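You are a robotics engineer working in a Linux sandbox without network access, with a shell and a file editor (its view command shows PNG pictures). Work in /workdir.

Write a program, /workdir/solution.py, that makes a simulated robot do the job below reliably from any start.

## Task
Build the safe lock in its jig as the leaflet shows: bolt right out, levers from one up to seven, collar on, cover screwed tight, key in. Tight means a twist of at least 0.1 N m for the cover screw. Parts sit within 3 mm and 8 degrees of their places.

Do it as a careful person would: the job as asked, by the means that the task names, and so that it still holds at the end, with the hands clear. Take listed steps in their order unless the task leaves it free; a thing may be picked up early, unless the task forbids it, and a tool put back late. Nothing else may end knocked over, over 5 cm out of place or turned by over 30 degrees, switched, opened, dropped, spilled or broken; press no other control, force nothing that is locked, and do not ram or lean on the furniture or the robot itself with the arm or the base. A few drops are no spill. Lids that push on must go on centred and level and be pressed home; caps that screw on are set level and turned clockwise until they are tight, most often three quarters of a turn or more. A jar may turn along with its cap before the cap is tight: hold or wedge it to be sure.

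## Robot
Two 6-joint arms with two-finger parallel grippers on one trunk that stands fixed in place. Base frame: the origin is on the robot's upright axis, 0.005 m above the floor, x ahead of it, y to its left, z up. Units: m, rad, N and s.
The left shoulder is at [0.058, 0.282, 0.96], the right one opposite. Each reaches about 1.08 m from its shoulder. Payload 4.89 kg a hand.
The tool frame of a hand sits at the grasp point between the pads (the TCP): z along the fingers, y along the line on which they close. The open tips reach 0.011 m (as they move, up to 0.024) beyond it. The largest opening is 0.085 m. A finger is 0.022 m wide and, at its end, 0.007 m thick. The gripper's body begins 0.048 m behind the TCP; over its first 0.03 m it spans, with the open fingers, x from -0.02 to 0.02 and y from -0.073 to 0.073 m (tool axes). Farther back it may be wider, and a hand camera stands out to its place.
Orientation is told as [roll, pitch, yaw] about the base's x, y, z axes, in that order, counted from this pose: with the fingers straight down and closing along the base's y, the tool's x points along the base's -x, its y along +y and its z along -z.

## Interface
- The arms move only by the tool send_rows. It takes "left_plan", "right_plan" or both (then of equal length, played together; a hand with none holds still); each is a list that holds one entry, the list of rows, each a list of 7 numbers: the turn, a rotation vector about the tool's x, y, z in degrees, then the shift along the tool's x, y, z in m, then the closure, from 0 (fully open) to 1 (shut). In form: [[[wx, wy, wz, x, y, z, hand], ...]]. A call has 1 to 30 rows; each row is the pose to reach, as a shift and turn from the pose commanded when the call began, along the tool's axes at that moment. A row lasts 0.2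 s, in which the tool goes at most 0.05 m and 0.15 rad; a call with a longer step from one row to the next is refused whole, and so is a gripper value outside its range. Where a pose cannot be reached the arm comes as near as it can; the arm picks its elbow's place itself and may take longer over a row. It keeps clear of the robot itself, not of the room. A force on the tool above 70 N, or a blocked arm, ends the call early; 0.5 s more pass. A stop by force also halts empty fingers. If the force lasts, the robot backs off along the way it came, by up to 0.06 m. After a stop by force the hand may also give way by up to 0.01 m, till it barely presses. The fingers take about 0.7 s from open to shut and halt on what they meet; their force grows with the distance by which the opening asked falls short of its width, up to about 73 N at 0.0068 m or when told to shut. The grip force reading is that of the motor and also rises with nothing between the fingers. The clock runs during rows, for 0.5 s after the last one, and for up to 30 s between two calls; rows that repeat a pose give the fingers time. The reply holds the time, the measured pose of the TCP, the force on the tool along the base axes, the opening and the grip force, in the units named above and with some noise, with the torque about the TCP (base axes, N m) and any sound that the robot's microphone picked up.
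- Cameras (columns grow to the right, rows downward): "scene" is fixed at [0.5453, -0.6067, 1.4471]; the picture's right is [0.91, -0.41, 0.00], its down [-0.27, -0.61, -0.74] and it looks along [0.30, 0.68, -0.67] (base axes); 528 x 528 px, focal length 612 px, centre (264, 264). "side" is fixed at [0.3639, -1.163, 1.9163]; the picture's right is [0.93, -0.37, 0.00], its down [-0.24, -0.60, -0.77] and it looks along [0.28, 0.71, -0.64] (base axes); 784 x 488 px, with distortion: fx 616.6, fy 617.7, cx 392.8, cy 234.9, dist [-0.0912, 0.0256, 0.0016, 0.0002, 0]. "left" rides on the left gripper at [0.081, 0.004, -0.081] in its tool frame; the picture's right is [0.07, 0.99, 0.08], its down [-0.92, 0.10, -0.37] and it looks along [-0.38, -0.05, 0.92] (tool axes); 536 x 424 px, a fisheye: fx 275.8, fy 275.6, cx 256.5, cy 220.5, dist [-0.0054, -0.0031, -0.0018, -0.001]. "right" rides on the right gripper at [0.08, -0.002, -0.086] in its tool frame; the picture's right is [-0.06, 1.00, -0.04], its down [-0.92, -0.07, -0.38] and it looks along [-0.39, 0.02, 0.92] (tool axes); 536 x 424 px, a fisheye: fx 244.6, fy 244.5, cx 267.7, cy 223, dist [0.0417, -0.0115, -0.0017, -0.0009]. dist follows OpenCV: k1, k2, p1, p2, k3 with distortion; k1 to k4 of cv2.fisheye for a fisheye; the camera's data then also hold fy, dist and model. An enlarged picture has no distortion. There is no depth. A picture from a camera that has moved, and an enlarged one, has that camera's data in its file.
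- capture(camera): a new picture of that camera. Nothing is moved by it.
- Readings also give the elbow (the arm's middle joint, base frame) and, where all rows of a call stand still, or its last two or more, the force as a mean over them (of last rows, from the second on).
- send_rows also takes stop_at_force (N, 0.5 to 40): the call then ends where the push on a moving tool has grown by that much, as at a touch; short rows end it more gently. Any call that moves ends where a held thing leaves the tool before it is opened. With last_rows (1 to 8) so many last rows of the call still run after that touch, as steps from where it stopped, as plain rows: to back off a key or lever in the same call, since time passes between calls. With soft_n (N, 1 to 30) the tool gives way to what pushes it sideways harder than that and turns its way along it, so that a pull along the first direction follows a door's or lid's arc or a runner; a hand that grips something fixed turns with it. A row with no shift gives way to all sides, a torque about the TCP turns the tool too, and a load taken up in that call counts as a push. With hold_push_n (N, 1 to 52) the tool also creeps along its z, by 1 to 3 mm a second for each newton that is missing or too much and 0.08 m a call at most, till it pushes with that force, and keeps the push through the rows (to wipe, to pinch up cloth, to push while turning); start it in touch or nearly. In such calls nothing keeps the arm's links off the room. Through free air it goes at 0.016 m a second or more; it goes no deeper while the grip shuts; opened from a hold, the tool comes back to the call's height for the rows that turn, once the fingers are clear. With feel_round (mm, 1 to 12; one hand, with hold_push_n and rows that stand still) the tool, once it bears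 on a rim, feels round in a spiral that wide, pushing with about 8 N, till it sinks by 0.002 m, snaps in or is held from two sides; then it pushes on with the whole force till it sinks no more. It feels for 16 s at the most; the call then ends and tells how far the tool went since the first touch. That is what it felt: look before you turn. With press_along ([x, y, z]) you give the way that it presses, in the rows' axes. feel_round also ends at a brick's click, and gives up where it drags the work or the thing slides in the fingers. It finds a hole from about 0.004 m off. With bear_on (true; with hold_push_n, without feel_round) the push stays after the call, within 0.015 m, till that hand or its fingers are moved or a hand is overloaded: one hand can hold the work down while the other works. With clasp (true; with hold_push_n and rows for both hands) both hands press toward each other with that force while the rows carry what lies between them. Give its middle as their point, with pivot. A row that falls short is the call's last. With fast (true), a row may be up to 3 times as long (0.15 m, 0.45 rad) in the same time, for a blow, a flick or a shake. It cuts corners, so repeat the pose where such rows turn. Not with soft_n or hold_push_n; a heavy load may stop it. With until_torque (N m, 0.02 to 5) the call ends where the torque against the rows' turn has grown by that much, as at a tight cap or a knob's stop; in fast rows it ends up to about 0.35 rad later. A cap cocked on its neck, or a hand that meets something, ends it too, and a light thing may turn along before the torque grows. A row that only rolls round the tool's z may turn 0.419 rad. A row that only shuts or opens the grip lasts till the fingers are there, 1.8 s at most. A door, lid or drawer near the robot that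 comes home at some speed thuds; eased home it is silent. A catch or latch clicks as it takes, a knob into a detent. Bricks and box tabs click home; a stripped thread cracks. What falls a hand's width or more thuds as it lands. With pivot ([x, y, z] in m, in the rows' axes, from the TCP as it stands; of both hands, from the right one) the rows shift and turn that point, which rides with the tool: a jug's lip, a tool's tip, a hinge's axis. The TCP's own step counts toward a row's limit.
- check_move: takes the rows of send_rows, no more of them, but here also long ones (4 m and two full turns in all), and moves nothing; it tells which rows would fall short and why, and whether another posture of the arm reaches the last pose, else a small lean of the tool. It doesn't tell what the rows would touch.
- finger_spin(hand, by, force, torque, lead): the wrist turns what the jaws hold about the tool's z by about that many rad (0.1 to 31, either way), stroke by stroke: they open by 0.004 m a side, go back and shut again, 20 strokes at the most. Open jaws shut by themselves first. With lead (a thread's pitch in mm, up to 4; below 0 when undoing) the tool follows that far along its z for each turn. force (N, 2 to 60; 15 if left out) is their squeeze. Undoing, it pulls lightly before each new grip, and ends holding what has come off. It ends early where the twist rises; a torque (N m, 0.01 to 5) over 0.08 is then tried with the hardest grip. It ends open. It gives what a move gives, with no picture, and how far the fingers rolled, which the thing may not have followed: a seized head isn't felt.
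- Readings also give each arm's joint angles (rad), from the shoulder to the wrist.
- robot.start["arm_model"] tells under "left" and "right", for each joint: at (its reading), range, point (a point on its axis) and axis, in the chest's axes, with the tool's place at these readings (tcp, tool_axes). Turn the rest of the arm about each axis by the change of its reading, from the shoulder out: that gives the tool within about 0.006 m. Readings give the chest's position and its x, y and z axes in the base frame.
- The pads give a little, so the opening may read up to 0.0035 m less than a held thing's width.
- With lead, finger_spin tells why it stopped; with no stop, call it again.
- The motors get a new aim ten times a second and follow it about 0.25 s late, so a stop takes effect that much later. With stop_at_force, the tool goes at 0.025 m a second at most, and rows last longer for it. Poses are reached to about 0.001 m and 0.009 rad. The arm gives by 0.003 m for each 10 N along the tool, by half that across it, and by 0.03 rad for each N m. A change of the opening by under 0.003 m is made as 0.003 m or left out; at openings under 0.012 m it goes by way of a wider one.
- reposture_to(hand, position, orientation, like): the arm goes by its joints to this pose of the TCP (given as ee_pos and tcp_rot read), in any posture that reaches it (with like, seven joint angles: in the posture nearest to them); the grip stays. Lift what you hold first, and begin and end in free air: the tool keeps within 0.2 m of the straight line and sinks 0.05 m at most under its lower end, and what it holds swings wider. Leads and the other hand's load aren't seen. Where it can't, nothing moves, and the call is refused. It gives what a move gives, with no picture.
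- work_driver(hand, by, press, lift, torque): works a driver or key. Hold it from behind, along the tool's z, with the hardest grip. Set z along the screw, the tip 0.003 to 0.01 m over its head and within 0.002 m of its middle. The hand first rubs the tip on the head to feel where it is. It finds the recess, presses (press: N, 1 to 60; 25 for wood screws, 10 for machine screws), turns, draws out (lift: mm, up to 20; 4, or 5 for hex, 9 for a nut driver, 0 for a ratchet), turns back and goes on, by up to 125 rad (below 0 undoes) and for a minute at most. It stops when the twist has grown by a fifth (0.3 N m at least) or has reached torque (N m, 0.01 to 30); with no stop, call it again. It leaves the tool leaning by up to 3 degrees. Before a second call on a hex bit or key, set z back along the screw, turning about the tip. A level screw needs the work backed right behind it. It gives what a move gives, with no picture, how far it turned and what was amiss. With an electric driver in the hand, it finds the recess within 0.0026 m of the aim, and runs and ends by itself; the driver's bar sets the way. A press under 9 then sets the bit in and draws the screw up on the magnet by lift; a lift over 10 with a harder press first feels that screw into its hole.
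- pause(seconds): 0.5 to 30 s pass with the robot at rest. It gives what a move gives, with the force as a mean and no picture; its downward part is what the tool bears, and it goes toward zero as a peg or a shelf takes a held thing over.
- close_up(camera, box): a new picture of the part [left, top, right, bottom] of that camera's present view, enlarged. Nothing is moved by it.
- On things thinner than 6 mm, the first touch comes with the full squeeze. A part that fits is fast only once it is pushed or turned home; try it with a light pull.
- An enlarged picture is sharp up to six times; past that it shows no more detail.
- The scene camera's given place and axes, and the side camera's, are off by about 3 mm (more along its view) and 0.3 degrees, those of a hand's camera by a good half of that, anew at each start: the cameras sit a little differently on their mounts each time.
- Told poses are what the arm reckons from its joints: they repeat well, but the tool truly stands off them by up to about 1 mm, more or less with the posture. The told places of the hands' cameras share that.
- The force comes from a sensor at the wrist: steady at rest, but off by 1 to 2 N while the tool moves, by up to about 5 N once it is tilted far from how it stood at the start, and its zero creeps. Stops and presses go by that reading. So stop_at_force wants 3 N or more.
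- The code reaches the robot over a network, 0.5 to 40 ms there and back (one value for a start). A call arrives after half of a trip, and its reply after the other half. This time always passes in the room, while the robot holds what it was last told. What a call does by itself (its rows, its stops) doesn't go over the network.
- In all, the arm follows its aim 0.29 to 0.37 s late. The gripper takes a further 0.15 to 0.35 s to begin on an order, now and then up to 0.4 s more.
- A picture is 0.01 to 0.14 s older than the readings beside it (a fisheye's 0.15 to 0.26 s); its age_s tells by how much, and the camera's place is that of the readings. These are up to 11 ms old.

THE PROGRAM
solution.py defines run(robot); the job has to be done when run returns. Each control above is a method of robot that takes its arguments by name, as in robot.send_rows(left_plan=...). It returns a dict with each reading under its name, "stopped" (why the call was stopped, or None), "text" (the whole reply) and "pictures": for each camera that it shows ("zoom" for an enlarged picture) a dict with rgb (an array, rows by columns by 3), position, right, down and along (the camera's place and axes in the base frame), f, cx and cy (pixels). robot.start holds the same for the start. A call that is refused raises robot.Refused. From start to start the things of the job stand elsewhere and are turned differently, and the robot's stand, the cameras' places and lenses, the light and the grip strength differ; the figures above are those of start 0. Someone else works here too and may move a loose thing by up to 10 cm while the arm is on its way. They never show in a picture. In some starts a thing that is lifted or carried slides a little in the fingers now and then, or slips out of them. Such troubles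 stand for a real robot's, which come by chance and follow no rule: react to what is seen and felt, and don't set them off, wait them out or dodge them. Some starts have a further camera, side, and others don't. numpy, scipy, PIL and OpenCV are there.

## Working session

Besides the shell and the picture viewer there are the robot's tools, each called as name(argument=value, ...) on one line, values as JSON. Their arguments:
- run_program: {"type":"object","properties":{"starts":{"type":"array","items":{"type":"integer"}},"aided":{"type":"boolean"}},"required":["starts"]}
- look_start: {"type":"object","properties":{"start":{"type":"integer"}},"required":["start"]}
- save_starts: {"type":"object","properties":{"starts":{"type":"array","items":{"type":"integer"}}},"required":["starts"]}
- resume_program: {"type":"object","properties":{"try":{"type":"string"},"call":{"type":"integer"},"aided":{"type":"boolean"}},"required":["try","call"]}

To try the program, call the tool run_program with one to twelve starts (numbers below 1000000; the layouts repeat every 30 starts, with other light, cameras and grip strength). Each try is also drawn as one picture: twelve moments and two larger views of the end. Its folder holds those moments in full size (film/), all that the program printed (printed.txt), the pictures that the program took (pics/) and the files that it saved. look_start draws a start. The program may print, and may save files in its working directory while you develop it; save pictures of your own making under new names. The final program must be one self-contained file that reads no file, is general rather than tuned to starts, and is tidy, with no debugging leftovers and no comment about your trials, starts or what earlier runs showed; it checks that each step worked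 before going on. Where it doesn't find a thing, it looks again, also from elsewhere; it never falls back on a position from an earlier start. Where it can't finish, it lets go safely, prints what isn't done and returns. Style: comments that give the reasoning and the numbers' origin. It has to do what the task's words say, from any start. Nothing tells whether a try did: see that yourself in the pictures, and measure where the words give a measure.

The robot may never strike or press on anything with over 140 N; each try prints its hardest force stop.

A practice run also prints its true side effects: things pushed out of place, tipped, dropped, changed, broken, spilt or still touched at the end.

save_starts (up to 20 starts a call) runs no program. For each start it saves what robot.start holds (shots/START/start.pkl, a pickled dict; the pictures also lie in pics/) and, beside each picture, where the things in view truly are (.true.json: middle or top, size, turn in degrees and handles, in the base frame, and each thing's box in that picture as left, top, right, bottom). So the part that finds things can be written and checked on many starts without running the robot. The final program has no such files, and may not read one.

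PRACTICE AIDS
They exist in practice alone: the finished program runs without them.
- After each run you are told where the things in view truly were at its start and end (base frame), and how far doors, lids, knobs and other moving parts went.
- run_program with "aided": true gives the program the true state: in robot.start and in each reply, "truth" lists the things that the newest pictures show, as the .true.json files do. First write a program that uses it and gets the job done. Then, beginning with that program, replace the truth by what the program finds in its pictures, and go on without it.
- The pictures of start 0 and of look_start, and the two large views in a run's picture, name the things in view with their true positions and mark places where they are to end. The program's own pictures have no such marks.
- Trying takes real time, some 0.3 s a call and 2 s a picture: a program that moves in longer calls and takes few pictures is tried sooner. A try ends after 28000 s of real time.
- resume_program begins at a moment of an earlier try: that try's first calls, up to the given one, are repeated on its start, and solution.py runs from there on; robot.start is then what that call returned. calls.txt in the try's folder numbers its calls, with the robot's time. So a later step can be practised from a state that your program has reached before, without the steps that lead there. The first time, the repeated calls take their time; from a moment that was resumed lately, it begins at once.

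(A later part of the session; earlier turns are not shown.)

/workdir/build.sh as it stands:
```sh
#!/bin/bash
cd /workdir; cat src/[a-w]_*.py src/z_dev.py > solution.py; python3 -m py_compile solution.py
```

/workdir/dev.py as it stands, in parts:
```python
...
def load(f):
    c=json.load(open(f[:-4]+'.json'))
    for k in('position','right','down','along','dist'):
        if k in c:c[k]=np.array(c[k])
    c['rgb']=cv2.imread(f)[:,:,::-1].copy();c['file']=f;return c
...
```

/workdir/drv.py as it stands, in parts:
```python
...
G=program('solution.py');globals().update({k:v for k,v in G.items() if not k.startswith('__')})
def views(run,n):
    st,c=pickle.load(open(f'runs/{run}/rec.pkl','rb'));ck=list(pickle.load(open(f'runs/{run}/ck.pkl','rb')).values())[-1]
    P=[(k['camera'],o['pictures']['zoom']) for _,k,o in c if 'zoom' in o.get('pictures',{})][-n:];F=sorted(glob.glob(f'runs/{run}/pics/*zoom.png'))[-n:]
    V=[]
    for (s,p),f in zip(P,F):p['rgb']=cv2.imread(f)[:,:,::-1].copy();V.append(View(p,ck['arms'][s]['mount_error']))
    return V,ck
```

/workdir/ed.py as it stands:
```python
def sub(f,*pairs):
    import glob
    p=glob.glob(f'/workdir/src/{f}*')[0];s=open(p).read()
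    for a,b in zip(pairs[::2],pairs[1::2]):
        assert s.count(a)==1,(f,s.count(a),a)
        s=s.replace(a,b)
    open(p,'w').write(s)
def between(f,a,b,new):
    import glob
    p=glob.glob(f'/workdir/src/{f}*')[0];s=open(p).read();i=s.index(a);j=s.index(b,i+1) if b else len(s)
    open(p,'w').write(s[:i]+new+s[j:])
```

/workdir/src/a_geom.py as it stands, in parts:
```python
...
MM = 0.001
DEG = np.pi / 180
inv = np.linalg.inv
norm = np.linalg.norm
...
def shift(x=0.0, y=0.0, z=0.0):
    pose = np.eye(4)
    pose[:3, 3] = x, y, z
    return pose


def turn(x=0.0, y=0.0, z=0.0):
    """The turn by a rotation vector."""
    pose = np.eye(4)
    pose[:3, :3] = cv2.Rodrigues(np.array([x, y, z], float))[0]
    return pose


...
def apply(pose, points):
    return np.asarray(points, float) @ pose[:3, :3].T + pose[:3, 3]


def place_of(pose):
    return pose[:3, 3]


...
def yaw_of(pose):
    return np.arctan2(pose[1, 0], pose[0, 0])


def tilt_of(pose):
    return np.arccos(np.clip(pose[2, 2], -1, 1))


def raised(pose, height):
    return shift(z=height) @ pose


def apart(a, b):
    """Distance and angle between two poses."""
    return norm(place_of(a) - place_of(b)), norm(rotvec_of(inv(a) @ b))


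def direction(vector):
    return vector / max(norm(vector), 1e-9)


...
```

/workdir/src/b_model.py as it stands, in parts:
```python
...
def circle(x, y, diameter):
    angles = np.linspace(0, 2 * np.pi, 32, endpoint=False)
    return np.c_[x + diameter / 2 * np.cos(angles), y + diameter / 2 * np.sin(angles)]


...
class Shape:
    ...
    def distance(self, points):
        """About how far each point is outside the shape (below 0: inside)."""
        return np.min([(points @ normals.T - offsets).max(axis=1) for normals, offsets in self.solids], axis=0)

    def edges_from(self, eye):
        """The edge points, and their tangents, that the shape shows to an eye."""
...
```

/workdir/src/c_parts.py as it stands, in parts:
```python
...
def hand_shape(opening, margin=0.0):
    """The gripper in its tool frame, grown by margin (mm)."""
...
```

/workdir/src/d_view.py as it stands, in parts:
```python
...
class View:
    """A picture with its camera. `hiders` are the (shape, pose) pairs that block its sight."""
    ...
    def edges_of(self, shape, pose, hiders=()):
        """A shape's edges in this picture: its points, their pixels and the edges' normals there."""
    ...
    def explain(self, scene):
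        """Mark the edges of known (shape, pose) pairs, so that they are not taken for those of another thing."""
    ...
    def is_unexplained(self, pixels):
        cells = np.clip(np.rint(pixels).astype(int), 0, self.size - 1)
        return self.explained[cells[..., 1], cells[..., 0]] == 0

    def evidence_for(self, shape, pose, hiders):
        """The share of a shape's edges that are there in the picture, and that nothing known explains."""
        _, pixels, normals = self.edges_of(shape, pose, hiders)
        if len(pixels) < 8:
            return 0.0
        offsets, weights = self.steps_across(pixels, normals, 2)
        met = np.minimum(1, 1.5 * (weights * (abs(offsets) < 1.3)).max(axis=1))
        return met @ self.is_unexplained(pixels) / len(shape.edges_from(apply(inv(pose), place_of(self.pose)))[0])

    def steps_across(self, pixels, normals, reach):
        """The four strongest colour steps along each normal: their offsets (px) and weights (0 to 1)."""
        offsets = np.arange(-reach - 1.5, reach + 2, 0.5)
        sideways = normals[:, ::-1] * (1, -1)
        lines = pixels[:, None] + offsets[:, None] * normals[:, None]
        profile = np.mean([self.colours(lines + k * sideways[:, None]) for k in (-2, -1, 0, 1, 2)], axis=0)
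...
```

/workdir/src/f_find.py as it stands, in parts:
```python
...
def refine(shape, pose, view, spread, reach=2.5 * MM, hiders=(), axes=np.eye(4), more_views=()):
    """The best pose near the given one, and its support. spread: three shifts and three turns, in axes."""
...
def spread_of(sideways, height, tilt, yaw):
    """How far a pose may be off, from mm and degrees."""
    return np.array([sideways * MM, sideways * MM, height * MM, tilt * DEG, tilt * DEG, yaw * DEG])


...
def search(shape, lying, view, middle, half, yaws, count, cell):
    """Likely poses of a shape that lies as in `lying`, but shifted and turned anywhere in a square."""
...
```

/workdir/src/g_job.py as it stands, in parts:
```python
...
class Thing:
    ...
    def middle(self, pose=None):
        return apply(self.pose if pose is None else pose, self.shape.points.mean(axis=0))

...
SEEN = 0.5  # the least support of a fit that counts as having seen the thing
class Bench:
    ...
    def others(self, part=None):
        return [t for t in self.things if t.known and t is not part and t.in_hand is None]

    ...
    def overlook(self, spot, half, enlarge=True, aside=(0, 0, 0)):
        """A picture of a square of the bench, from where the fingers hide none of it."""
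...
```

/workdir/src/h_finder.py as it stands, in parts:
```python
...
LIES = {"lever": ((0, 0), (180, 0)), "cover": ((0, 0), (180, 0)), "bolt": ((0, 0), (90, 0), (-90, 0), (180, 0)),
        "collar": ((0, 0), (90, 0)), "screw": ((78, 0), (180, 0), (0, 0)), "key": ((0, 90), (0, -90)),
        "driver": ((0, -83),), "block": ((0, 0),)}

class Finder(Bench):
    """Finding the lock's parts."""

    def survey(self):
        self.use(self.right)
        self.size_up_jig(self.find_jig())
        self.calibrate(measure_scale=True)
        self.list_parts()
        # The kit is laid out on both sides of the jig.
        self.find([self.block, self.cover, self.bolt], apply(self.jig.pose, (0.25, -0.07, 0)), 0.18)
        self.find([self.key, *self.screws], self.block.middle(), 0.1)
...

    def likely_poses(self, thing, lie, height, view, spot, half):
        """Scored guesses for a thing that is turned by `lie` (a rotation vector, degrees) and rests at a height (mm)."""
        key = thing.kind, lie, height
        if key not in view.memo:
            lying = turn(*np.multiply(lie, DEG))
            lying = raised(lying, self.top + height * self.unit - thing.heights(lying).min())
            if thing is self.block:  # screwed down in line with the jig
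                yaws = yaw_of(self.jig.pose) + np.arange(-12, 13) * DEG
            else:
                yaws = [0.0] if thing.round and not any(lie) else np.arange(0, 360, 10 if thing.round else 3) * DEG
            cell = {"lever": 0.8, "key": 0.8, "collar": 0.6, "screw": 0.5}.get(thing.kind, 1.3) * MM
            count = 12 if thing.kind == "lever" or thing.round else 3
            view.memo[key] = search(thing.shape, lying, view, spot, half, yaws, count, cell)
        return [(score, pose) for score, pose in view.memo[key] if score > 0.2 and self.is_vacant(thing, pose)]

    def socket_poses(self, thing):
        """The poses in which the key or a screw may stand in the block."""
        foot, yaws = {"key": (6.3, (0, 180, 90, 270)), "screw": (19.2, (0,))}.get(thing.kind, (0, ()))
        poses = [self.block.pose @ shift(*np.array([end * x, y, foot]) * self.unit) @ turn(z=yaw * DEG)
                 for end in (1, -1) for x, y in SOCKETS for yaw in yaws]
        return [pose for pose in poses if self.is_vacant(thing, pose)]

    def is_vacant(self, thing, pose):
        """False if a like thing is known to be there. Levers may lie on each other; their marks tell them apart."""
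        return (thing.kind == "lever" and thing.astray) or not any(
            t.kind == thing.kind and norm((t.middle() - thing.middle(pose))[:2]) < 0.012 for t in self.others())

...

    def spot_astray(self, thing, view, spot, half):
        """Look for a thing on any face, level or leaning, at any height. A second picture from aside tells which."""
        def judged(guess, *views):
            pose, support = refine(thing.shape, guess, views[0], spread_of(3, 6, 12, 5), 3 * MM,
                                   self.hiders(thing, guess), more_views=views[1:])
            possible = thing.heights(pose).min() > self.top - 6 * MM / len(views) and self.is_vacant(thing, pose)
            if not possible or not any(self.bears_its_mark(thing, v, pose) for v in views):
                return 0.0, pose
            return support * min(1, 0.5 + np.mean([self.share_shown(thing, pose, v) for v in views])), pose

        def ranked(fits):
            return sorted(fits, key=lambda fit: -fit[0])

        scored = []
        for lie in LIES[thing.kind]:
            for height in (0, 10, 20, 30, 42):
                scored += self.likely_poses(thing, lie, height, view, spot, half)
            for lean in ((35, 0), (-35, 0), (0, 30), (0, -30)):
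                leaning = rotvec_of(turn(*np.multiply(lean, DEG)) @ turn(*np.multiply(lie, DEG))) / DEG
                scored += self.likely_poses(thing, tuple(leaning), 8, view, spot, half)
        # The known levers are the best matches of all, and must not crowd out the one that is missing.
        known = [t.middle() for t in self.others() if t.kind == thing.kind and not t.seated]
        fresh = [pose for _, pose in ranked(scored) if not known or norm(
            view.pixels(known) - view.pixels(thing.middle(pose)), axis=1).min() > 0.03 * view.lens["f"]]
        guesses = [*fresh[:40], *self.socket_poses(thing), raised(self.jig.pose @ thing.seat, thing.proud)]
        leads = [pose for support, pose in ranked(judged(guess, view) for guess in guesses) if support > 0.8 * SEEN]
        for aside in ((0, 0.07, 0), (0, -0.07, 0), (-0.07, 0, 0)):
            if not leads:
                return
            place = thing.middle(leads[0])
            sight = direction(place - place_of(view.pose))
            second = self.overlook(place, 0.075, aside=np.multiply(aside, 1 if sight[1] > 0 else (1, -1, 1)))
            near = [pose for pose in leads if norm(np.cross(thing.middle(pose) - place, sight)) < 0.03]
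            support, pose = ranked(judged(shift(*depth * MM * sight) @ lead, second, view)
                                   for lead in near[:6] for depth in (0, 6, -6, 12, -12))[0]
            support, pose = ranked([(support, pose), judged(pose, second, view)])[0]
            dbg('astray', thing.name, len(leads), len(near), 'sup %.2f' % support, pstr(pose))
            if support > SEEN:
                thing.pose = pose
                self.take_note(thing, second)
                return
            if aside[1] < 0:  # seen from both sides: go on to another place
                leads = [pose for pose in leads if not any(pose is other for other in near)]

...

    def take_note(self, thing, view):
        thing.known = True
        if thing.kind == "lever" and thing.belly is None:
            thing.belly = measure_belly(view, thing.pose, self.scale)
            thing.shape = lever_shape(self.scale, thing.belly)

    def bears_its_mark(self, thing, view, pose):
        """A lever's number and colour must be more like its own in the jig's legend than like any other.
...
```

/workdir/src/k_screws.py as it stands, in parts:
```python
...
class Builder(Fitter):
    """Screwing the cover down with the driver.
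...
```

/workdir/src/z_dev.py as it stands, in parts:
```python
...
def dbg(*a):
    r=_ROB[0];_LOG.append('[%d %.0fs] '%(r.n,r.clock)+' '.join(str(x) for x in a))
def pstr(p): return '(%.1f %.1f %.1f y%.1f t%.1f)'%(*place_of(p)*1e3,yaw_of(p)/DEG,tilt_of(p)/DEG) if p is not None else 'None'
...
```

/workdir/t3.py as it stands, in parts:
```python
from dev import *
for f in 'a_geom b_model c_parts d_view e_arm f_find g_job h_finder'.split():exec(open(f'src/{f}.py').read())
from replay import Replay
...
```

```bash
cd /workdir && cat src/k_screws.py src/m_run.py src/z_dev.py; cat replay.py resume.py a1.py d3.py ed.py
```

```text
# ---------------------------------------------------------------- the cover screws

PITCH = 1.0 * MM
TIGHT = 0.2  # N m. 0.1 is asked for; the wrist's sensor has a noise of 0.025, and drifts with the posture


class Builder(Fitter):
    """Screwing the cover down with the driver.

    Taken off the bench, the driver points about 30 degrees off the fingers. So the hand leans toward the
    robot, which also extends its reach, and works by swinging about the upright driver.
    """

    def read_twist(self):
        """The torque against turning the driver clockwise."""
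        arm = self.arm
        return (arm.torque + np.cross(place_of(arm.pose) - place_of(arm.pose @ self.driver.in_hand), arm.force))[2]

    def wring(self, spot):
        """Turn a screw on in small steps until it is hard to turn. Returns the twist last read."""
        arm, twist = self.arm, 0.0
        for _ in range(8):
            rows = arm.arc(arm.aim, spot, 0.09, 0.7 * MM * (arm.force[2] < 8))
            if twist > 2 * TIGHT or not arm.reaches(rows[-1]) or arm.follow(rows, rest=3):
                break
            twist = self.read_twist()
            dbg('stroke wring %.2f' % twist, arm.force, 'w %.1f' % (arm.width / MM), 'yaw %.0f' % (arm.unwound_yaw(arm.pose) / DEG))
        arm.follow(arm.arc(arm.aim, spot, -0.05))  # under load the tip sticks in the recess
        dbg('stroke eased', arm.torque[2])
        return twist

    def stroke(self, screw, driver):
        """Set the driver on a screw, turn, and swing back. It creeps in the pads, so it is measured each time."""
        arm = self.arm
        hover, angle = self.plan_stroke(arm, driver.in_hand, screw)
        if angle and apart(arm.aim, hover)[0] > 0.01:
            self.travel(hover)
            screw.pose = raised(self.look_at_case() @ screw.seat, screw.proud)
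        seen = self.look_at_load(driver, doubtful=True)
        hover, angle = self.plan_stroke(arm, driver.in_hand, screw)
        spot = place_of(screw.pose)
        held = apply(driver.in_hand, (0, 0, 76 * self.unit)) - (0, 0, 13 * MM)  # from the middle of the pads
        if not (seen and angle and norm(held) < 8 * MM):
            dbg('NOTE retake', held / MM, angle)
            self.lay_back(driver)  # to take it anew
            return
        if apart(arm.aim, hover)[1] > 0.15:
            self.travel(hover)
        arm.align(hover, [place_of(driver.in_hand)], 0.6 * MM)
        arm.touch_down(raised(hover, -0.017))
        dbg('stroke in', (place_of(arm.pose @ driver.in_hand) - spot) / MM, arm.force, '%.0f' % (angle / DEG), 'held', held / MM)
        # 2 mm more make the push 6 N, and let the tip drop as it finds the recess.
        rows = arm.arc(raised(arm.aim, -2 * MM), spot, angle, PITCH * angle / (2 * np.pi))
        twist = self.wring(spot) if arm.follow(rows, until_torque=1.6 * TIGHT) else 0.0
        dbg('stroke end', (place_of(arm.pose @ driver.in_hand) - spot) / MM, arm.force, 'T%.2f' % arm.torque[2], 'yaw %.0f' % (arm.unwound_yaw(arm.pose) / DEG))
        arm.move(raised(arm.aim, (hover - arm.aim)[2, 3]), step=0.004, rest=3 if twist else 1)
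        if twist:
            free = self.read_twist()
            screw.tight = twist - free > TIGHT
            dbg('stroke free %.2f' % free, arm.force, _tr(self))
        if not screw.tight:
            arm.follow(arm.arc(arm.aim, spot, arm.unwound_yaw(arm.aim) - arm.unwound_yaw(hover)))

    def tighten(self, screw):
        if not self.persist(self.driver, functools.partial(self.stroke, screw), lambda: screw.tight, 70):
            raise Trouble(f"{screw.name} would not come tight")


def run(robot):
    job = Builder(robot)
    job.survey()
    for part in job.parts[:-1]:
        job.fit(part)
    job.find([job.driver], apply(job.jig.pose, (0.35, 0, 0)), 0.14)
    for screw in job.screws:
        job.tighten(screw)
    job.fit(job.driver)
    job.fit(job.key)
    job.park(job.arm)

# ================= practice harness (not part of the final program) =================
import pickle,time,traceback,sys
np.set_printoptions(suppress=True,precision=2,linewidth=200,legacy='1.25')
_LOG=[];_FITS=[];_ROB=[None];_JOB=[];_DRAW=[]
def dbg(*a):
    r=_ROB[0];_LOG.append('[%d %.0fs] '%(r.n,r.clock)+' '.join(str(x) for x in a))
def pstr(p): return '(%.1f %.1f %.1f y%.1f t%.1f)'%(*place_of(p)*1e3,yaw_of(p)/DEG,tilt_of(p)/DEG) if p is not None else 'None'
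class Rec:
    def __init__(s,r): s.r=r;s.start=r.start;s.Refused=r.Refused;s.calls=[];s.n=0;s.clock=0;s.truth={}
    def __getattr__(s,name):
        def f(**kw):
            try:o=getattr(s.r,name)(**kw)
            except s.Refused as e:
                s.n+=1;s.calls.append((name,kw,{'refused':str(e)}));dbg('REFUSED',e);raise
            s.n+=1;s.clock=o.get('clock',s.clock)
            s.calls.append((name,kw,{k:({c:{a:b for a,b in p.items() if a!='rgb'} for c,p in v.items()} if k=='pictures' else v) for k,v in o.items()}))
            if o.get('pictures') and o.get('truth'):s.truth=o['truth']
            odd=[l for l in o['text'].split('\n') if not l.startswith(('left','right','chest','clock','taken','stops so far')) and 'of its own' not in l and 'as much as was asked' not in l]
            if odd:dbg('   !!',name,odd)
            if s.n>2500:raise RuntimeError('too many calls')
            return o
        return f
_bf=best_fit
def best_fit(shape,guesses,view,spread,*a,**k):
    guesses=list(guesses);t=time.time();r=_bf(shape,guesses,view,spread,*a,**k)
    if r[0] is None:return r
    who=sys._getframe(1).f_code.co_name
    _FITS.append(_ROB[0].n)
    _DRAW.append((_ROB[0].n,who,view.edges_of(shape,r[0],k.get('hiders',()))[1],r[0],view.pose))
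    d=apart(r[0],guesses[0]);dbg('  fit#%d'%(len(_FITS)-1),who,'sup %.2f'%r[1],pstr(r[0]),'moved %.1fmm %.1fdeg'%(d[0]*1e3,d[1]/DEG));return r
_spot=Finder.spot
def _sp(self,thing,view,*a):
    t=time.time();_spot(self,thing,view,*a)
    if thing.known:
        dbg('spotted',thing.name,thing.belly,'%.1fs'%(time.time()-t));best_fit(thing.shape,[thing.pose],view,spread_of(.01,.01,.01,.01),hiders=self.hiders(thing))
    else:dbg('not spotted',thing.name,'%.1fs'%(time.time()-t))
Finder.spot=_sp
_spa=Finder.spot_astray
def _sa(self,thing,view,*a):
    t=time.time();_spa(self,thing,view,*a);dbg('NOTE astray',thing.name,thing.known,'%.1fs'%(time.time()-t),_vs(self,thing) if thing.known else '')
Finder.spot_astray=_sa
_tn=Finder.take_note
def _t(self,thing,view):
    _tn(self,thing,view)
    if thing.astray:best_fit(thing.shape,[thing.pose],view,spread_of(.01,.01,.01,.01),hiders=self.hiders(thing))
Finder.take_note=_t
def _vs(j,thing):
    name={'lever':'red white green yellow blue orange black'.split()[int(thing.name[-1])-1]+' marked' if thing.kind=='lever' else '','screw':'cover screw','cover':'lock cover'}.get(thing.kind,thing.kind)
    P=thing.shape.points;c=apply(thing.pose,(P.min(0)+P.max(0))/2)
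    T=sorted([x for x in _ROB[0].truth if name in x['name']],key=lambda x:norm(x['centre']-c))
    return 'err %s yaw %.0f/%.0f tilt %.0f/%.0f'%(np.round((c-T[0]['centre'])*1e3,1),yaw_of(thing.pose)/DEG,T[0]['yaw'],tilt_of(thing.pose)/DEG,T[0]['tilt']) if T else 'no truth'
def _tr(j,name='cover screw'):
    j.arm.look()
    return [(round(t['centre'][2]*1e3),t['yaw']) for t in _ROB[0].truth if name in t['name']]
_init=Bench.__init__
def _in(self,r):_init(self,r);_JOB.append(self)
Bench.__init__=_in
_CK={}
def _state(j):
    return dict(n=_ROB[0].n+(_RESUME[1]['n'] if '_RESUME' in globals() else 0),scale=j.scale,arm=j.arm.side,arms={a.side:dict(mount_error=a.mount_error,case=a.case,aim=a.aim,pose=a.pose,opening=a.opening,width=a.width,force=a.force,torque=a.torque) for a in(j.left,j.right)},
      legend={a.side:l for a,l in j.legend.items()},things={t.name:dict(pose=t.pose,known=t.known,belly=t.belly,seated=t.seated,astray=t.astray,home=t.home,in_hand=t.in_hand,width=t.width,tight=t.tight) for t in j.things})
def _restore(j):
    s=_RESUME[1];j.scale=s['scale'];j.jig.shape=jig_shape(j.scale);j.list_parts();j.arm=getattr(j,s['arm'])
    for k,v in s['arms'].items():vars(getattr(j,k)).update(v)
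    j.legend={getattr(j,k):v for k,v in s['legend'].items()}
    for t in j.things:
        vars(t).update(s['things'].get(t.name,{}))
        if t.in_hand is not None:j.arm.load=t
        if t.belly is not None:t.shape=lever_shape(j.scale,t.belly)
_fit=Fitter.fit
def _f(self,part):
    if '_RESUME' in globals() and part.seated:return
    _CK[part.name]=_state(self);dbg('=====',part.name);_fit(self,part);_CK['after '+part.name]=_state(self)
Fitter.fit=_f
if '_RESUME' in globals():Finder.survey=_restore
_run=run
def run(robot):
    r=_ROB[0]=Rec(robot)
    if "_RESUME" in globals():r.start=_RESUME[0]
    try:_run(r)
    except BaseException:
        dbg(traceback.format_exc()[-900:]);print(repr(sys.exc_info()[1]))
    dbg('END scale',_JOB[0].scale)
    if type(robot).__name__!='Replay':
        open('log.txt','w').write('\n'.join(_LOG)+'\n');pickle.dump((r.start,r.calls),open('rec.pkl','wb'));pickle.dump(_DRAW,open('fits.pkl','wb'));pickle.dump(_CK,open('ck.pkl','wb'))
"""python3 replay.py RUNDIR [solution file]: runs a program against the recorded replies."""
import pickle,glob,sys,os,cv2,numpy as np
from mont import mont
class End(BaseException):pass
class Replay:
    replay=True
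    class Refused(Exception):pass
    def __init__(s,run):
        s.start,s.calls=pickle.load(open(run+'/rec.pkl','rb'));s.i=0
        s.files=[f for f in sorted(glob.glob(run+'/pics/*.png'),key=lambda f:int(os.path.basename(f).split('_')[0]))]
        n=sum(len(c[2].get('pictures',{})) for c in s.calls);s.files=s.files[len(s.files)-n:]
    def __getattr__(s,name):
        def f(**kw):
            if s.i>=len(s.calls) or s.calls[s.i][0]!=name:raise End('replay diverges at call %d: %s'%(s.i+1,name))
            o=s.calls[s.i][2];s.i+=1
            if o.get('refused'):raise s.Refused(o['refused'])
            for p in o.get('pictures',{}).values():p['file']=s.files.pop(0);p['rgb']=cv2.imread(p['file'])[:,:,::-1].copy()
            return o
        return f
def program(src):
    G={'__name__':'sol'};exec(compile(open(src).read(),src,'exec'),G);return G
def replay(run,src=None):
    run=glob.glob('/workdir/runs/'+run)[0];G=program(src or run+'/solution.py');G['run'](Replay(run));return G
"""python3 resume.py RUN 'checkpoint' [extra.py]: builds solution.py to go on from a checkpoint"""
import sys,pickle,base64,glob,zlib
run=glob.glob('/workdir/runs/'+sys.argv[1])[0];ck=pickle.load(open(run+'/ck.pkl','rb'))[sys.argv[2]];st=pickle.load(open(run+'/rec.pkl','rb'))[0]
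for p in st['pictures'].values():p['rgb']=p['rgb']*0
src=''.join(open(f).read() for f in sorted(glob.glob('/workdir/src/[a-w]_*.py'))+sys.argv[3:])
src+='\nimport pickle,base64,zlib\n_RESUME=pickle.loads(zlib.decompress(base64.b64decode(%r)))\n'%base64.b64encode(zlib.compress(pickle.dumps((st,ck))))+open('/workdir/src/z_dev.py').read()
open('/workdir/solution.py','w').write(src);compile(src,'s','exec');print('call',ck['n'])
"""collect astray cases from recorded runs: (job state, thing, views, truth)"""
from replay import *
import copy
def cases(run,src=None):
    run=glob.glob('/workdir/runs/'+run)[0];G=program(src or run+'/solution.py');R=Replay(run);C=[]
    o=G['Finder'].spot_astray
    def sa(self,thing,view,spot,half):
        c=dict(run=run.split('/')[-1],state=copy.deepcopy(G['_state'](self)),name=thing.name,spot=spot,half=half,pics=[(view.lens,self.arm.pose,self.arm.width)],truth=G['_ROB'][0].truth,start=R.start);C.append(c);i=R.i
        o(self,thing,view,spot,half);c['found']=thing.pose if thing.known else None
        for k in range(i,R.i):
            for p in R.calls[k][2].get('pictures',{}).values():c['pics'].append((p,None,None))
    G['Finder'].spot_astray=sa;G['run'](R);return C
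if __name__=='__main__':
    os.makedirs('cases',exist_ok=True)
    for c in cases(sys.argv[1]):
        n='%s_%d'%(c['run'],c['state']['n']);pickle.dump(c,open('cases/%s.pkl'%n,'wb'));print(n,c['name'],len(c['pics']))
from drv import *
import time
np.set_printoptions(precision=1,suppress=True,linewidth=170)
class R0:n=0;clock=0;truth=[]
G['_ROB'][0]=R0
for run in ['018_start1','012_start10','012_start11','012_start12','012_start2','012_start3','012_start30','012_start4','012_start6','012_start7','012_start9','009_start5','009_start8']:
    R=Replay('runs/'+run);ck=list(pickle.load(open(f'runs/{run}/ck.pkl','rb')).values())[0];G['_RESUME']=(None,ck)
    j=Builder(R);G['_restore'](j);k=0
    for i,(n,kw,o) in enumerate(R.calls[:19]):
        for p in o.get('pictures',{}).values():f=R.files[k];k+=1
    p['rgb']=cv2.imread(f)[:,:,::-1].copy();v=View(p,j.right.mount_error);R0.truth=o['truth'];d=j.driver;j.arm=j.right
    for t in j.parts[:-1]:t.pose=raised(j.jig.pose@t.seat,t.proud)
    G['_LOG'].clear();G['_spot'](j,d,v,apply(j.jig.pose,(.35,0,0)),.16)
    if not d.known:print(run,'not found');continue
    sup=refine(d.shape,d.pose,v,spread_of(.1,.1,.1,.1))[1];t=time.time();a,g=j.choose_grip(d,[]);d.in_hand=inv(g.tool);out=[]
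    for sw in(0,-9,9):
        d.in_hand=shift(z=.01)@turn(y=sw*DEG)@shift(z=-.01)@inv(g.tool);out.append([round(j.plan_stroke(apply(s.pose,(0,0,.021)))[1]/DEG) for s in j.screws])
    print(run,'%.2f'%sup,G['_vs'](j,d),apply(inv(j.jig.pose),d.middle())[:2]*100,a.side,G['_LOG'][-1].split()[6],'pitch %.0f roll %.0f'%(g.pitch/DEG,np.arcsin(g.axes[0,1])/DEG),g.pinch,'%.1fs'%(time.time()-t),out)
    if run in('012_start3','012_start9'):
        P=d.pose;m=shift(*d.middle());d.in_hand=None;o=[]
        for y in range(-80,81,5):
            d.pose=m@turn(z=y*DEG-yaw_of(P))@inv(m)@P;a,g=j.choose_grip(d,[]);o.append('%d:%s%s/%.0f/%.0f'%(y,a.side[0],G['_LOG'][-1].split()[6],g.pitch/DEG,np.arcsin(g.axes[0,1])/DEG))
        print(*o)
def sub(f,*pairs):
    import glob
    p=glob.glob(f'/workdir/src/{f}*')[0];s=open(p).read()
    for a,b in zip(pairs[::2],pairs[1::2]):
        assert s.count(a)==1,(f,s.count(a),a)
        s=s.replace(a,b)
    open(p,'w').write(s)
def between(f,a,b,new):
    import glob
    p=glob.glob(f'/workdir/src/{f}*')[0];s=open(p).read();i=s.index(a);j=s.index(b,i+1) if b else len(s)
    open(p,'w').write(s[:i]+new+s[j:])
```

```bash
cd /workdir && cat drv.py mont.py ev.py | head -60; ls cases; cat > c0.py <<'EOF'
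import pickle,glob,cv2,numpy as np
from mont import mont
I=[]
for f in sorted(glob.glob('cases/*.pkl')):
    c=pickle.load(open(f,'rb'));p=c['pics'][0][0]
    nm=c['name']
    key={'lever':'red white green yellow blue orange black'.split()[int(nm[-1])-1]+' marked' if nm.startswith('lever') else '','screw':'cover screw','cover':'lock cover'}.get(nm.split()[0],nm.split()[0])
    print(f,nm,p['rgb'].shape,round(p['f']),c['half'],len(c['pics']),[(np.round(t['centre'],3).tolist(),t['yaw'],t['tilt']) for t in c['truth'] if key in t['name']])
EOF
python3 c0.py
```

```text
from replay import *
G=program('solution.py');globals().update({k:v for k,v in G.items() if not k.startswith('__')})
def views(run,n):
    st,c=pickle.load(open(f'runs/{run}/rec.pkl','rb'));ck=list(pickle.load(open(f'runs/{run}/ck.pkl','rb')).values())[-1]
    P=[(k['camera'],o['pictures']['zoom']) for _,k,o in c if 'zoom' in o.get('pictures',{})][-n:];F=sorted(glob.glob(f'runs/{run}/pics/*zoom.png'))[-n:]
    V=[]
    for (s,p),f in zip(P,F):p['rgb']=cv2.imread(f)[:,:,::-1].copy();V.append(View(p,ck['arms'][s]['mount_error']))
    return V,ck
import sys,cv2,numpy as np
def mont(files,out,cols=3,scale=1.0):
    ims=[cv2.imread(f) if isinstance(f,str) else f for f in files]
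    ims=[cv2.resize(i,None,fx=scale,fy=scale,interpolation=cv2.INTER_AREA if scale<1 else cv2.INTER_CUBIC) for i in ims]
    ims=[cv2.cvtColor(i,cv2.COLOR_GRAY2BGR) if i.ndim==2 else i for i in ims]
    h=max(i.shape[0] for i in ims);w=max(i.shape[1] for i in ims)
    rows=(len(ims)+cols-1)//cols
    M=np.zeros((rows*h,cols*w,3),np.uint8)
    for k,i in enumerate(ims):
        M[k//cols*h:k//cols*h+i.shape[0],k%cols*w:k%cols*w+i.shape[1]]=i
    cv2.imwrite(out,M)
if __name__=='__main__':
    mont(sys.argv[4:],sys.argv[1],int(sys.argv[2]),float(sys.argv[3]))
import sys,re,glob,numpy as np
for f in sorted(glob.glob('/workdir/runs/%s/log.txt'%sys.argv[1])):
    print(f.split('/')[-2])
    for l in open(f):
        l=re.sub(' +',' ',l.rstrip());show='!!' in l and 'torque grew' not in l or 'touched at' in l or 'not spotted' in l or 'REFUSED' in l or 'NOTE' in l
        nums=lambda k:np.array(re.findall(r'\[([-\d\. e]+)\]',l)[k].split(),float)
        if 'in hand' in l:show=abs(nums(0)).max()>1.3 or abs(nums(1)).max()>2.5
        if 'sup' in l and 'fit#' in l:show=float(re.search(r'sup (\S+)',l)[1])<.58
        if 'gripped' in l:show=abs(nums(0)).max()>6
        if show:print('  ',re.sub(r'; the commanded.*|\([^)]*\) ?|send_rows ','',l)[:120])
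018_start1_190.pkl
018_start2_86.pkl
018_start7_53.pkl
027_start13_158.pkl
027_start13_47.pkl
027_start13_776.pkl
027_start5_171.pkl
027_start5_186.pkl
027_start5_194.pkl
027_start5_209.pkl
027_start5_217.pkl
cases/018_start1_190.pkl cover (536, 536, 3) 391 0.11499999999999999 2 [([0.678, -0.245, 0.742], 84.0, 0)]
cases/018_start2_86.pkl lever 2 (536, 536, 3) 396 0.11499999999999999 2 [([0.821, 0.438, 0.751], -88.0, 0)]
cases/018_start7_53.pkl bolt (536, 536, 3) 379 0.11499999999999999 2 [([0.68, -0.076, 0.743], -131.0, 0)]
cases/027_start13_158.pkl lever 6 (536, 536, 3) 362 0.11499999999999999 2 [([0.681, -0.072, 0.749], -99.0, 0)]
cases/027_start13_47.pkl bolt (536, 536, 3) 397 0.11499999999999999 2 [([0.752, -0.071, 0.76], -102.0, 0)]
cases/027_start13_776.pkl driver (536, 536, 3) 399 0.11499999999999999 2 [([0.915, -0.392, 0.764], -8.0, 0)]
cases/027_start5_171.pkl lever 7 (536, 536, 3) 393 0.11499999999999999 2 [([0.706, -0.092, 0.736], -87.0, 0)]
cases/027_start5_186.pkl lever 7 (536, 536, 3) 409 0.11499999999999999 2 [([0.922, -0.099, 0.771], -77.0, 46)]
cases/027_start5_194.pkl lever 7 (536, 536, 3) 413 0.11499999999999999 2 [([0.922, -0.099, 0.771], -77.0, 46)]
cases/027_start5_209.pkl lever 7 (536, 536, 3) 400 0.11499999999999999 2 [([0.922, -0.099, 0.771], -77.0, 46)]
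cases/027_start5_217.pkl lever 7 (536, 536, 3) 408 0.11499999999999999 2 [([0.922, -0.099, 0.771], -77.0, 46)]
```

```bash
cd /workdir && grep -h "left the tool" runs/027_start*/log.txt runs/018_start*/log.txt | cut -c1-330 | head -8; grep -n -B3 -A6 "left the tool" runs/027_start5/log.txt | tail -32 | cut -c1-200
```

```text
[183 346s]    !! send_rows ['stopped in row 12 (right hand): the held thing left the tool; the commanded pose is now the measured one']
[223 469s]    !! send_rows ['stopped in row 3 (right hand): the held thing left the tool; the commanded pose is now the measured one']
[83 154s]    !! send_rows ['stopped in row 4 (left hand): the held thing left the tool; the commanded pose is now the measured one']
[50 101s]    !! send_rows ['stopped in row 3 (right hand): the held thing left the tool; the commanded pose is now the measured one']
144-[180 342s] gripped lever 7 width 26.9 of 26.9 18.2 [-1.3  -0.27  4.93]
145-[182 344s]   fit#62 look_at_load sup 0.88 (704.4 -67.6 760.4 y-86.6 t0.2) moved 0.5mm 0.4deg
146-[182 344s] in hand lever 7 [ 0.11  0.4  -0.32] [ 0.05 -0.32 -0.27] w 26.9
147:[183 346s]    !! send_rows ['stopped in row 12 (right hand): the held thing left the tool; the commanded pose is now the measured one']
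148-[183 346s] NOTE slipped lever 7
149-[189 368s] astray lever 7 16 7 sup 0.62 (949.1 -164.7 742.9 y84.6 t158.4)
150-[189 368s]   fit#63 _t sup 0.69 (949.1 -164.7 742.9 y84.6 t158.4) moved 0.0mm 0.0deg
151-[189 368s] NOTE astray lever 7 True 25.5s err [ 28.6 -41.1 -29.5] yaw 85/-77 tilt 158/46
152-[189 368s] grip lever 7 right cost 54.0 {'point': array([24.61,  0.  ,  1.19]), 'width': 0.068, 'pitch': -0.209, 'offset': 0.003, 'probe': 0.004, 'pinch': 1, 'opening': 0.08, 'cost': 8.878}
153-[191 373s]   fit#64 look_closely sup 0.00 (949.1 -164.7 742.9 y84.6 t158.4) moved 0.0mm 0.0deg
--
170-[220 464s] NOTE astray lever 7 True 25.4s err [ 19.4 -36.6 -25.2] yaw 84/-77 tilt 179/46
171-[220 464s] grip lever 7 right cost 52.9 {'point': array([24.61,  0.  ,  1.19]), 'width': 0.068, 'pitch': -0.209, 'probe': 0.004, 'pinch': 1, 'opening': 0.074, 'cost': 8.128}
172-[222 468s]   fit#71 look_closely sup 0.00 (940.2 -160.2 747.3 y84.3 t179.1) moved 0.0mm 0.0deg
173:[223 469s]    !! send_rows ['stopped in row 3 (right hand): the held thing left the tool; the commanded pose is now the measured one']
174-[223 469s] dbg('=====',part.name);_fit(self,part);_CK['after '+part.name]=_state(self)
175-                                                       ~~~~^^^^^^^^^^^
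176-  File "solution.py", line 1456, in fit
177-    if not self.persist(part, self.lay_back if part is self.driver else self.put_in, lambda: part.seated, 30):
178-           ~~~~~~~~~~~~^^^^^^^^^^^^^^^^^^^^^^^^^^^^^^^^^^^^^^^^^^^^^^^^^^^^^^^^^^^^^^^^^^^^^^^^^^^^^^^^^^^^^^
179-  File "solution.py", line 1445, in persist
```

```bash
cd /workdir && cat > e1.py <<'EOF'
from ed import *
sub('d_view',
'''    def evidence_for(self, shape, pose, hiders):
        """The share of a shape's edges that are there in the picture, and that nothing known explains."""
        _, pixels, normals = self.edges_of(shape, pose, hiders)
        if len(pixels) < 8:
            return 0.0
        offsets, weights = self.steps_across(pixels, normals, 2)
        met = np.minimum(1, 1.5 * (weights * (abs(offsets) < 1.3)).max(axis=1))
        return met @ self.is_unexplained(pixels) / len(shape.edges_from(apply(inv(pose), place_of(self.pose)))[0])
''',
'''    def evidence_for(self, shape, pose, hiders):
        """The share of a shape's edges that are there in the picture.

        Edges that are hidden, or that something known explains, count half as much against it as missing ones.
        """
        _, pixels, normals = self.edges_of(shape, pose, hiders)
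        telling = self.is_unexplained(pixels)
        if telling.sum() < 8:
            return 0.0
        offsets, weights = self.steps_across(pixels[telling], normals[telling], 2)
        met = np.minimum(1, 1.5 * (weights * (abs(offsets) < 1.1)).max(axis=1))
        whole = shape.edges_from(apply(inv(pose), place_of(self.pose)))[0]
        return 2 * met.sum() / (len(met) + len(whole))
''')
between('h_finder','    def likely_poses','    def socket_poses','''    def likely_poses(self, thing, lie, height, view, spot, half):
        """Scored guesses for a thing that is turned by `lie` (a rotation vector, degrees) and rests at a height (mm)."""
        key = thing.kind, lie, height
        if key not in view.memo:
            lying = turn(*np.multiply(lie, DEG))
            lying = raised(lying, self.top + height * self.unit - thing.heights(lying).min())
            coarse = 1 if lie in LIES[thing.kind] else 1.6
            cell = coarse * {"lever": 0.8, "key": 0.8, "collar": 0.6, "screw": 0.5}.get(thing.kind, 1.3) * MM
            yaws = np.arange(0, 360, coarse * (10 if thing.round else 3)) * DEG
            if thing is self.block:  # screwed down in line with the jig
                yaws = yaw_of(self.jig.pose) + np.arange(-12, 13) * DEG
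            elif thing.round and not any(lie):
                yaws = [0.0]
            count = 12 if coarse == 1 and (thing.kind == "lever" or thing.round) else 3
            view.memo[key] = search(thing.shape, lying, view, spot, half, yaws, count, cell)
        return [(score, pose) for score, pose in view.memo[key]
                if score > (0.1 if thing.astray else 0.2) and self.is_vacant(thing, pose)]

''')
between('h_finder','    def spot_astray','    def take_note','''    def spot_astray(self, thing, view, spot, half):
        """Look for a thing that may lie anyhow: first on one of its faces, then leaning in any way."""
        view.explain(self.scene(thing))
        guesses = [*self.socket_poses(thing), raised(self.jig.pose @ thing.seat, thing.proud)]
        for lies, heights in ((LIES[thing.kind], (0, 10, 20, 30, 42)), (leanings(thing), (4, 17, 30))):
            guesses += [pose for _, pose in ranked(guess for lie in lies for height in heights
                                                   for guess in self.likely_poses(thing, lie, height, view, spot, half))[:40]]
            if self.follow_up(thing, view, ranked(self.judge(thing, guess, view) for guess in guesses)):
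                return
            guesses = []

    def scene(self, thing):
        return [(t.shape, t.pose) for t in self.others(thing)]

    def judge(self, thing, guess, *views):
        """Fit a guess to pictures. Returns the evidence for it (0 if it cannot be) and its pose."""
        hiders, pose = self.hiders(thing, guess), guess
        for reach in (4 * MM, 2 * MM):
            pose, _ = refine(thing.shape, pose, views[0], spread_of(3, 6, 12, 5), reach, hiders, more_views=views[1:])
        points = apply(pose, thing.shape.points[::3])
        room = min(points[:, 2].min() - self.top,
                   *(shape.distance(apply(inv(place), points)).min() for shape, place in self.scene(thing)))
        # One picture tells the height only to some millimetres.
        if (room < -6 * MM / len(views) or not self.is_vacant(thing, pose)
                or not any(self.bears_its_mark(thing, view, pose) for view in views)):
            return 0.0, pose
        return np.mean([view.evidence_for(thing.shape, pose, hiders) for view in views]), pose

    def follow_up(self, thing, view, fits):
        """Look at the best fits of one picture from aside, which tells their height, and whether they are real."""
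        leads = [pose for evidence, pose in fits if evidence > 0.7 * SEEN]
        dbg('leads', ['%.2f' % f[0] for f in fits[:5]])
        for aside in ((0, 0.07, 0), (0, -0.07, 0), (-0.07, 0, 0)):
            if not leads:
                break
            place = thing.middle(leads[0])
            sight = direction(place - place_of(view.pose))
            second = self.overlook(place, 0.075, aside=np.multiply(aside, 1 if sight[1] > 0 else (1, -1, 1)))
            second.explain(self.scene(thing))
            near = [pose for pose in leads if norm(np.cross(thing.middle(pose) - place, sight)) < 0.03]
            evidence, pose = ranked(self.judge(thing, shift(*depth * MM * sight) @ lead, second, view)
                                    for lead in near[:6] for depth in (0, 7, -7, 14, -14))[0]
            dbg('astray', thing.name, len(leads), len(near), 'sup %.2f' % evidence, pstr(pose))
            if evidence > 0.85 * SEEN:
                thing.pose = pose
                self.take_note(thing, second)
                return True
            if aside[1] < 0:  # seen from both sides: go on to another place
                leads = [pose for pose in leads if not any(pose is other for other in near)]
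        return False

''')
sub('h_finder','''

class Finder(Bench):''','''

def leanings(thing):
    """Rotation vectors (degrees) that bring every side of a thing up in turn, about 16 degrees apart."""
    for tilt in range(18, 170, 16):
        count = 1 if thing.round or thing.kind == "driver" else round(22 * np.sin(tilt * DEG))
        for side in np.arange(count) * 2 * np.pi / count:
            yield tilt * np.sin(side), -tilt * np.cos(side)


def ranked(scored):
    return sorted(scored, key=first_of, reverse=True)


class Finder(Bench):''')
EOF
python3 e1.py && ./build.sh && cat > a2.py <<'EOF'
"""offline test of the first-picture part of spot_astray on saved cases"""
from drv import *
import time
np.set_printoptions(precision=1,suppress=True,linewidth=170)
class R0:n=0;clock=0;truth=[]
G['_ROB'][0]=R0
def load(f):
    c=pickle.load(open(f,'rb'));R0.start=c['start'];R0.truth=c['truth'];G['_RESUME']=(None,c['state'])
    j=Builder(R0);G['_restore'](j);t=[x for x in j.things if x.name==c['name']][0]
    p,ap,w=c['pics'][0];v=View(p,j.arm.mount_error,[(hand_shape(w,1.0),ap)])
    return c,j,t,v
def err(j,t,pose):
    name={'lever':'red white green yellow blue orange black'.split()[int(t.name[-1])-1]+' marked' if t.kind=='lever' else '','screw':'cover screw','cover':'lock cover'}.get(t.kind,t.kind)
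    P=t.shape.points;c=apply(pose,(P.min(0)+P.max(0))/2)
    T=sorted([x for x in R0.truth if name in x['name']],key=lambda x:norm(x['centre']-c))
    return (c-T[0]['centre'])*1e3 if T else np.full(3,999.),(T[0]['tilt'] if T else -1)
if __name__=='__main__':
  for f in sorted(sum([glob.glob('cases/%s.pkl'%a) for a in sys.argv[1:]],[])):
    c,j,t,v=load(f);t0=time.time();print(f[6:-4],t.name)
    def fu(thing,view,fits):
        E=[(e,p,*err(j,t,p)) for e,p in fits];ok=lambda x:norm(x[2][:2])<6 and abs(x[2][2])<14 and (abs(tilt_of(x[1])/DEG-x[3])<20 or t.kind in('driver','collar'))
        good=[x for x in E if ok(x)];bad=[x for x in E if not ok(x)]
        s=lambda x:'%.2f %s t%.0f/%d'%(x[0],x[2],tilt_of(x[1])/DEG,x[3])
        print('   %.0fs'%(time.time()-t0),'true:',len(good),s(good[0]) if good else None,' false:',s(bad[0]) if bad else None)
        return bool(good) and good[0][0]>.45
    j.follow_up=fu;G['_spa'](j,t,v,c['spot'],c['half'])
EOF
python3 a2.py '018*' '027_start13*' '027_start5_1*'
```

```text
018_start1_190 cover
   2s true: 3 0.80 [ 0.4 -0.7  0.2] t0/0  false: 0.50 [116.   10.2  31.6] t177/0
018_start2_86 lever 2
   3s true: 5 0.95 [ 0.1 -0.3  1.2] t2/0  false: 0.56 [  6.4   3.9 -14.6] t165/0
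018_start7_53 bolt
   4s true: 2 0.82 [0.4 0.4 1.1] t1/0  false: 0.64 [28.6 41.9 33.3] t87/0
027_start13_158 lever 6
   3s true: 3 0.99 [ 0.4 -0.3  0.5] t0/0  false: 0.59 [-5.5 -1.7 27.1] t21/0
027_start13_47 bolt
   4s true: 2 0.90 [-0.7  0.5  1.3] t1/0  false: 0.56 [ 29.5 -31.8  29.1] t167/0
027_start13_776 driver
   1s true: 3 0.82 [ 1.4  0.1 -4.1] t83/0  false: 0.50 [-41.7   2.3  -6.7] t75/0
027_start5_171 lever 7
   3s true: 3 0.98 [0.1 0.  0.1] t1/0  false: 0.63 [-3.8 -0.4 16.7] t17/0
027_start5_186 lever 7
   3s true: 0 None  false: 0.37 [-86.1  11.9   9.2] t171/46
   28s true: 0 None  false: 0.74 [-102.9  -45.3    3.4] t98/46
027_start5_194 lever 7
   2s true: 0 None  false: 0.46 [-65.3   2.4  -8.5] t166/46
   29s true: 0 None  false: 0.74 [-30.  -64.6  14.8] t97/46
```

```bash
cd /workdir && cat > a3.py <<'EOF'
from a2 import *
def draw(v,items,mask=True,scale=2):
    im=cv2.resize(np.ascontiguousarray(v.lens['rgb'][:,:,::-1]),None,fx=scale,fy=scale,interpolation=cv2.INTER_CUBIC)
    if mask:m=cv2.resize(v.explained,None,fx=scale,fy=scale)>0;im[m]=im[m]*.6+np.array([100,0,0])
    for px,col in items:
        for p in px:cv2.circle(im,tuple(np.rint((p+.5)*scale-.5).astype(int)),1,col,-1)
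    return im
if __name__=='__main__':
    c,j,t,v=load('cases/%s.pkl'%sys.argv[1]);F=[]
    j.follow_up=lambda th,vi,fits:F.extend(fits[:3]) and False
    G['_spa'](j,t,v,c['spot'],c['half'])
    cols=[(0,0,255),(0,255,0),(255,0,255),(0,255,255),(255,255,0),(255,255,255)]
    cv2.imwrite('v/a3.png',draw(v,[(v.edges_of(t.shape,p,j.hiders(t,p))[1],col) for (e,p),col in zip(F,cols)]))
    for e,p in F:print('%.2f'%e,G['pstr'](p))
EOF
python3 a3.py 027_start5_186
```

```text
0.37 (834.8 -111.2 785.2 y84.5 t171.1)
0.36 (835.1 -117.5 750.6 y84.7 t170.4)
0.34 (832.8 -142.0 750.0 y84.6 t171.4)
0.74 (822.1 -136.3 797.5 y-121.2 t98.2)
0.00 (826.0 -134.8 823.5 y175.2 t98.0)
0.00 (818.9 -142.6 777.1 y59.4 t98.0)
```

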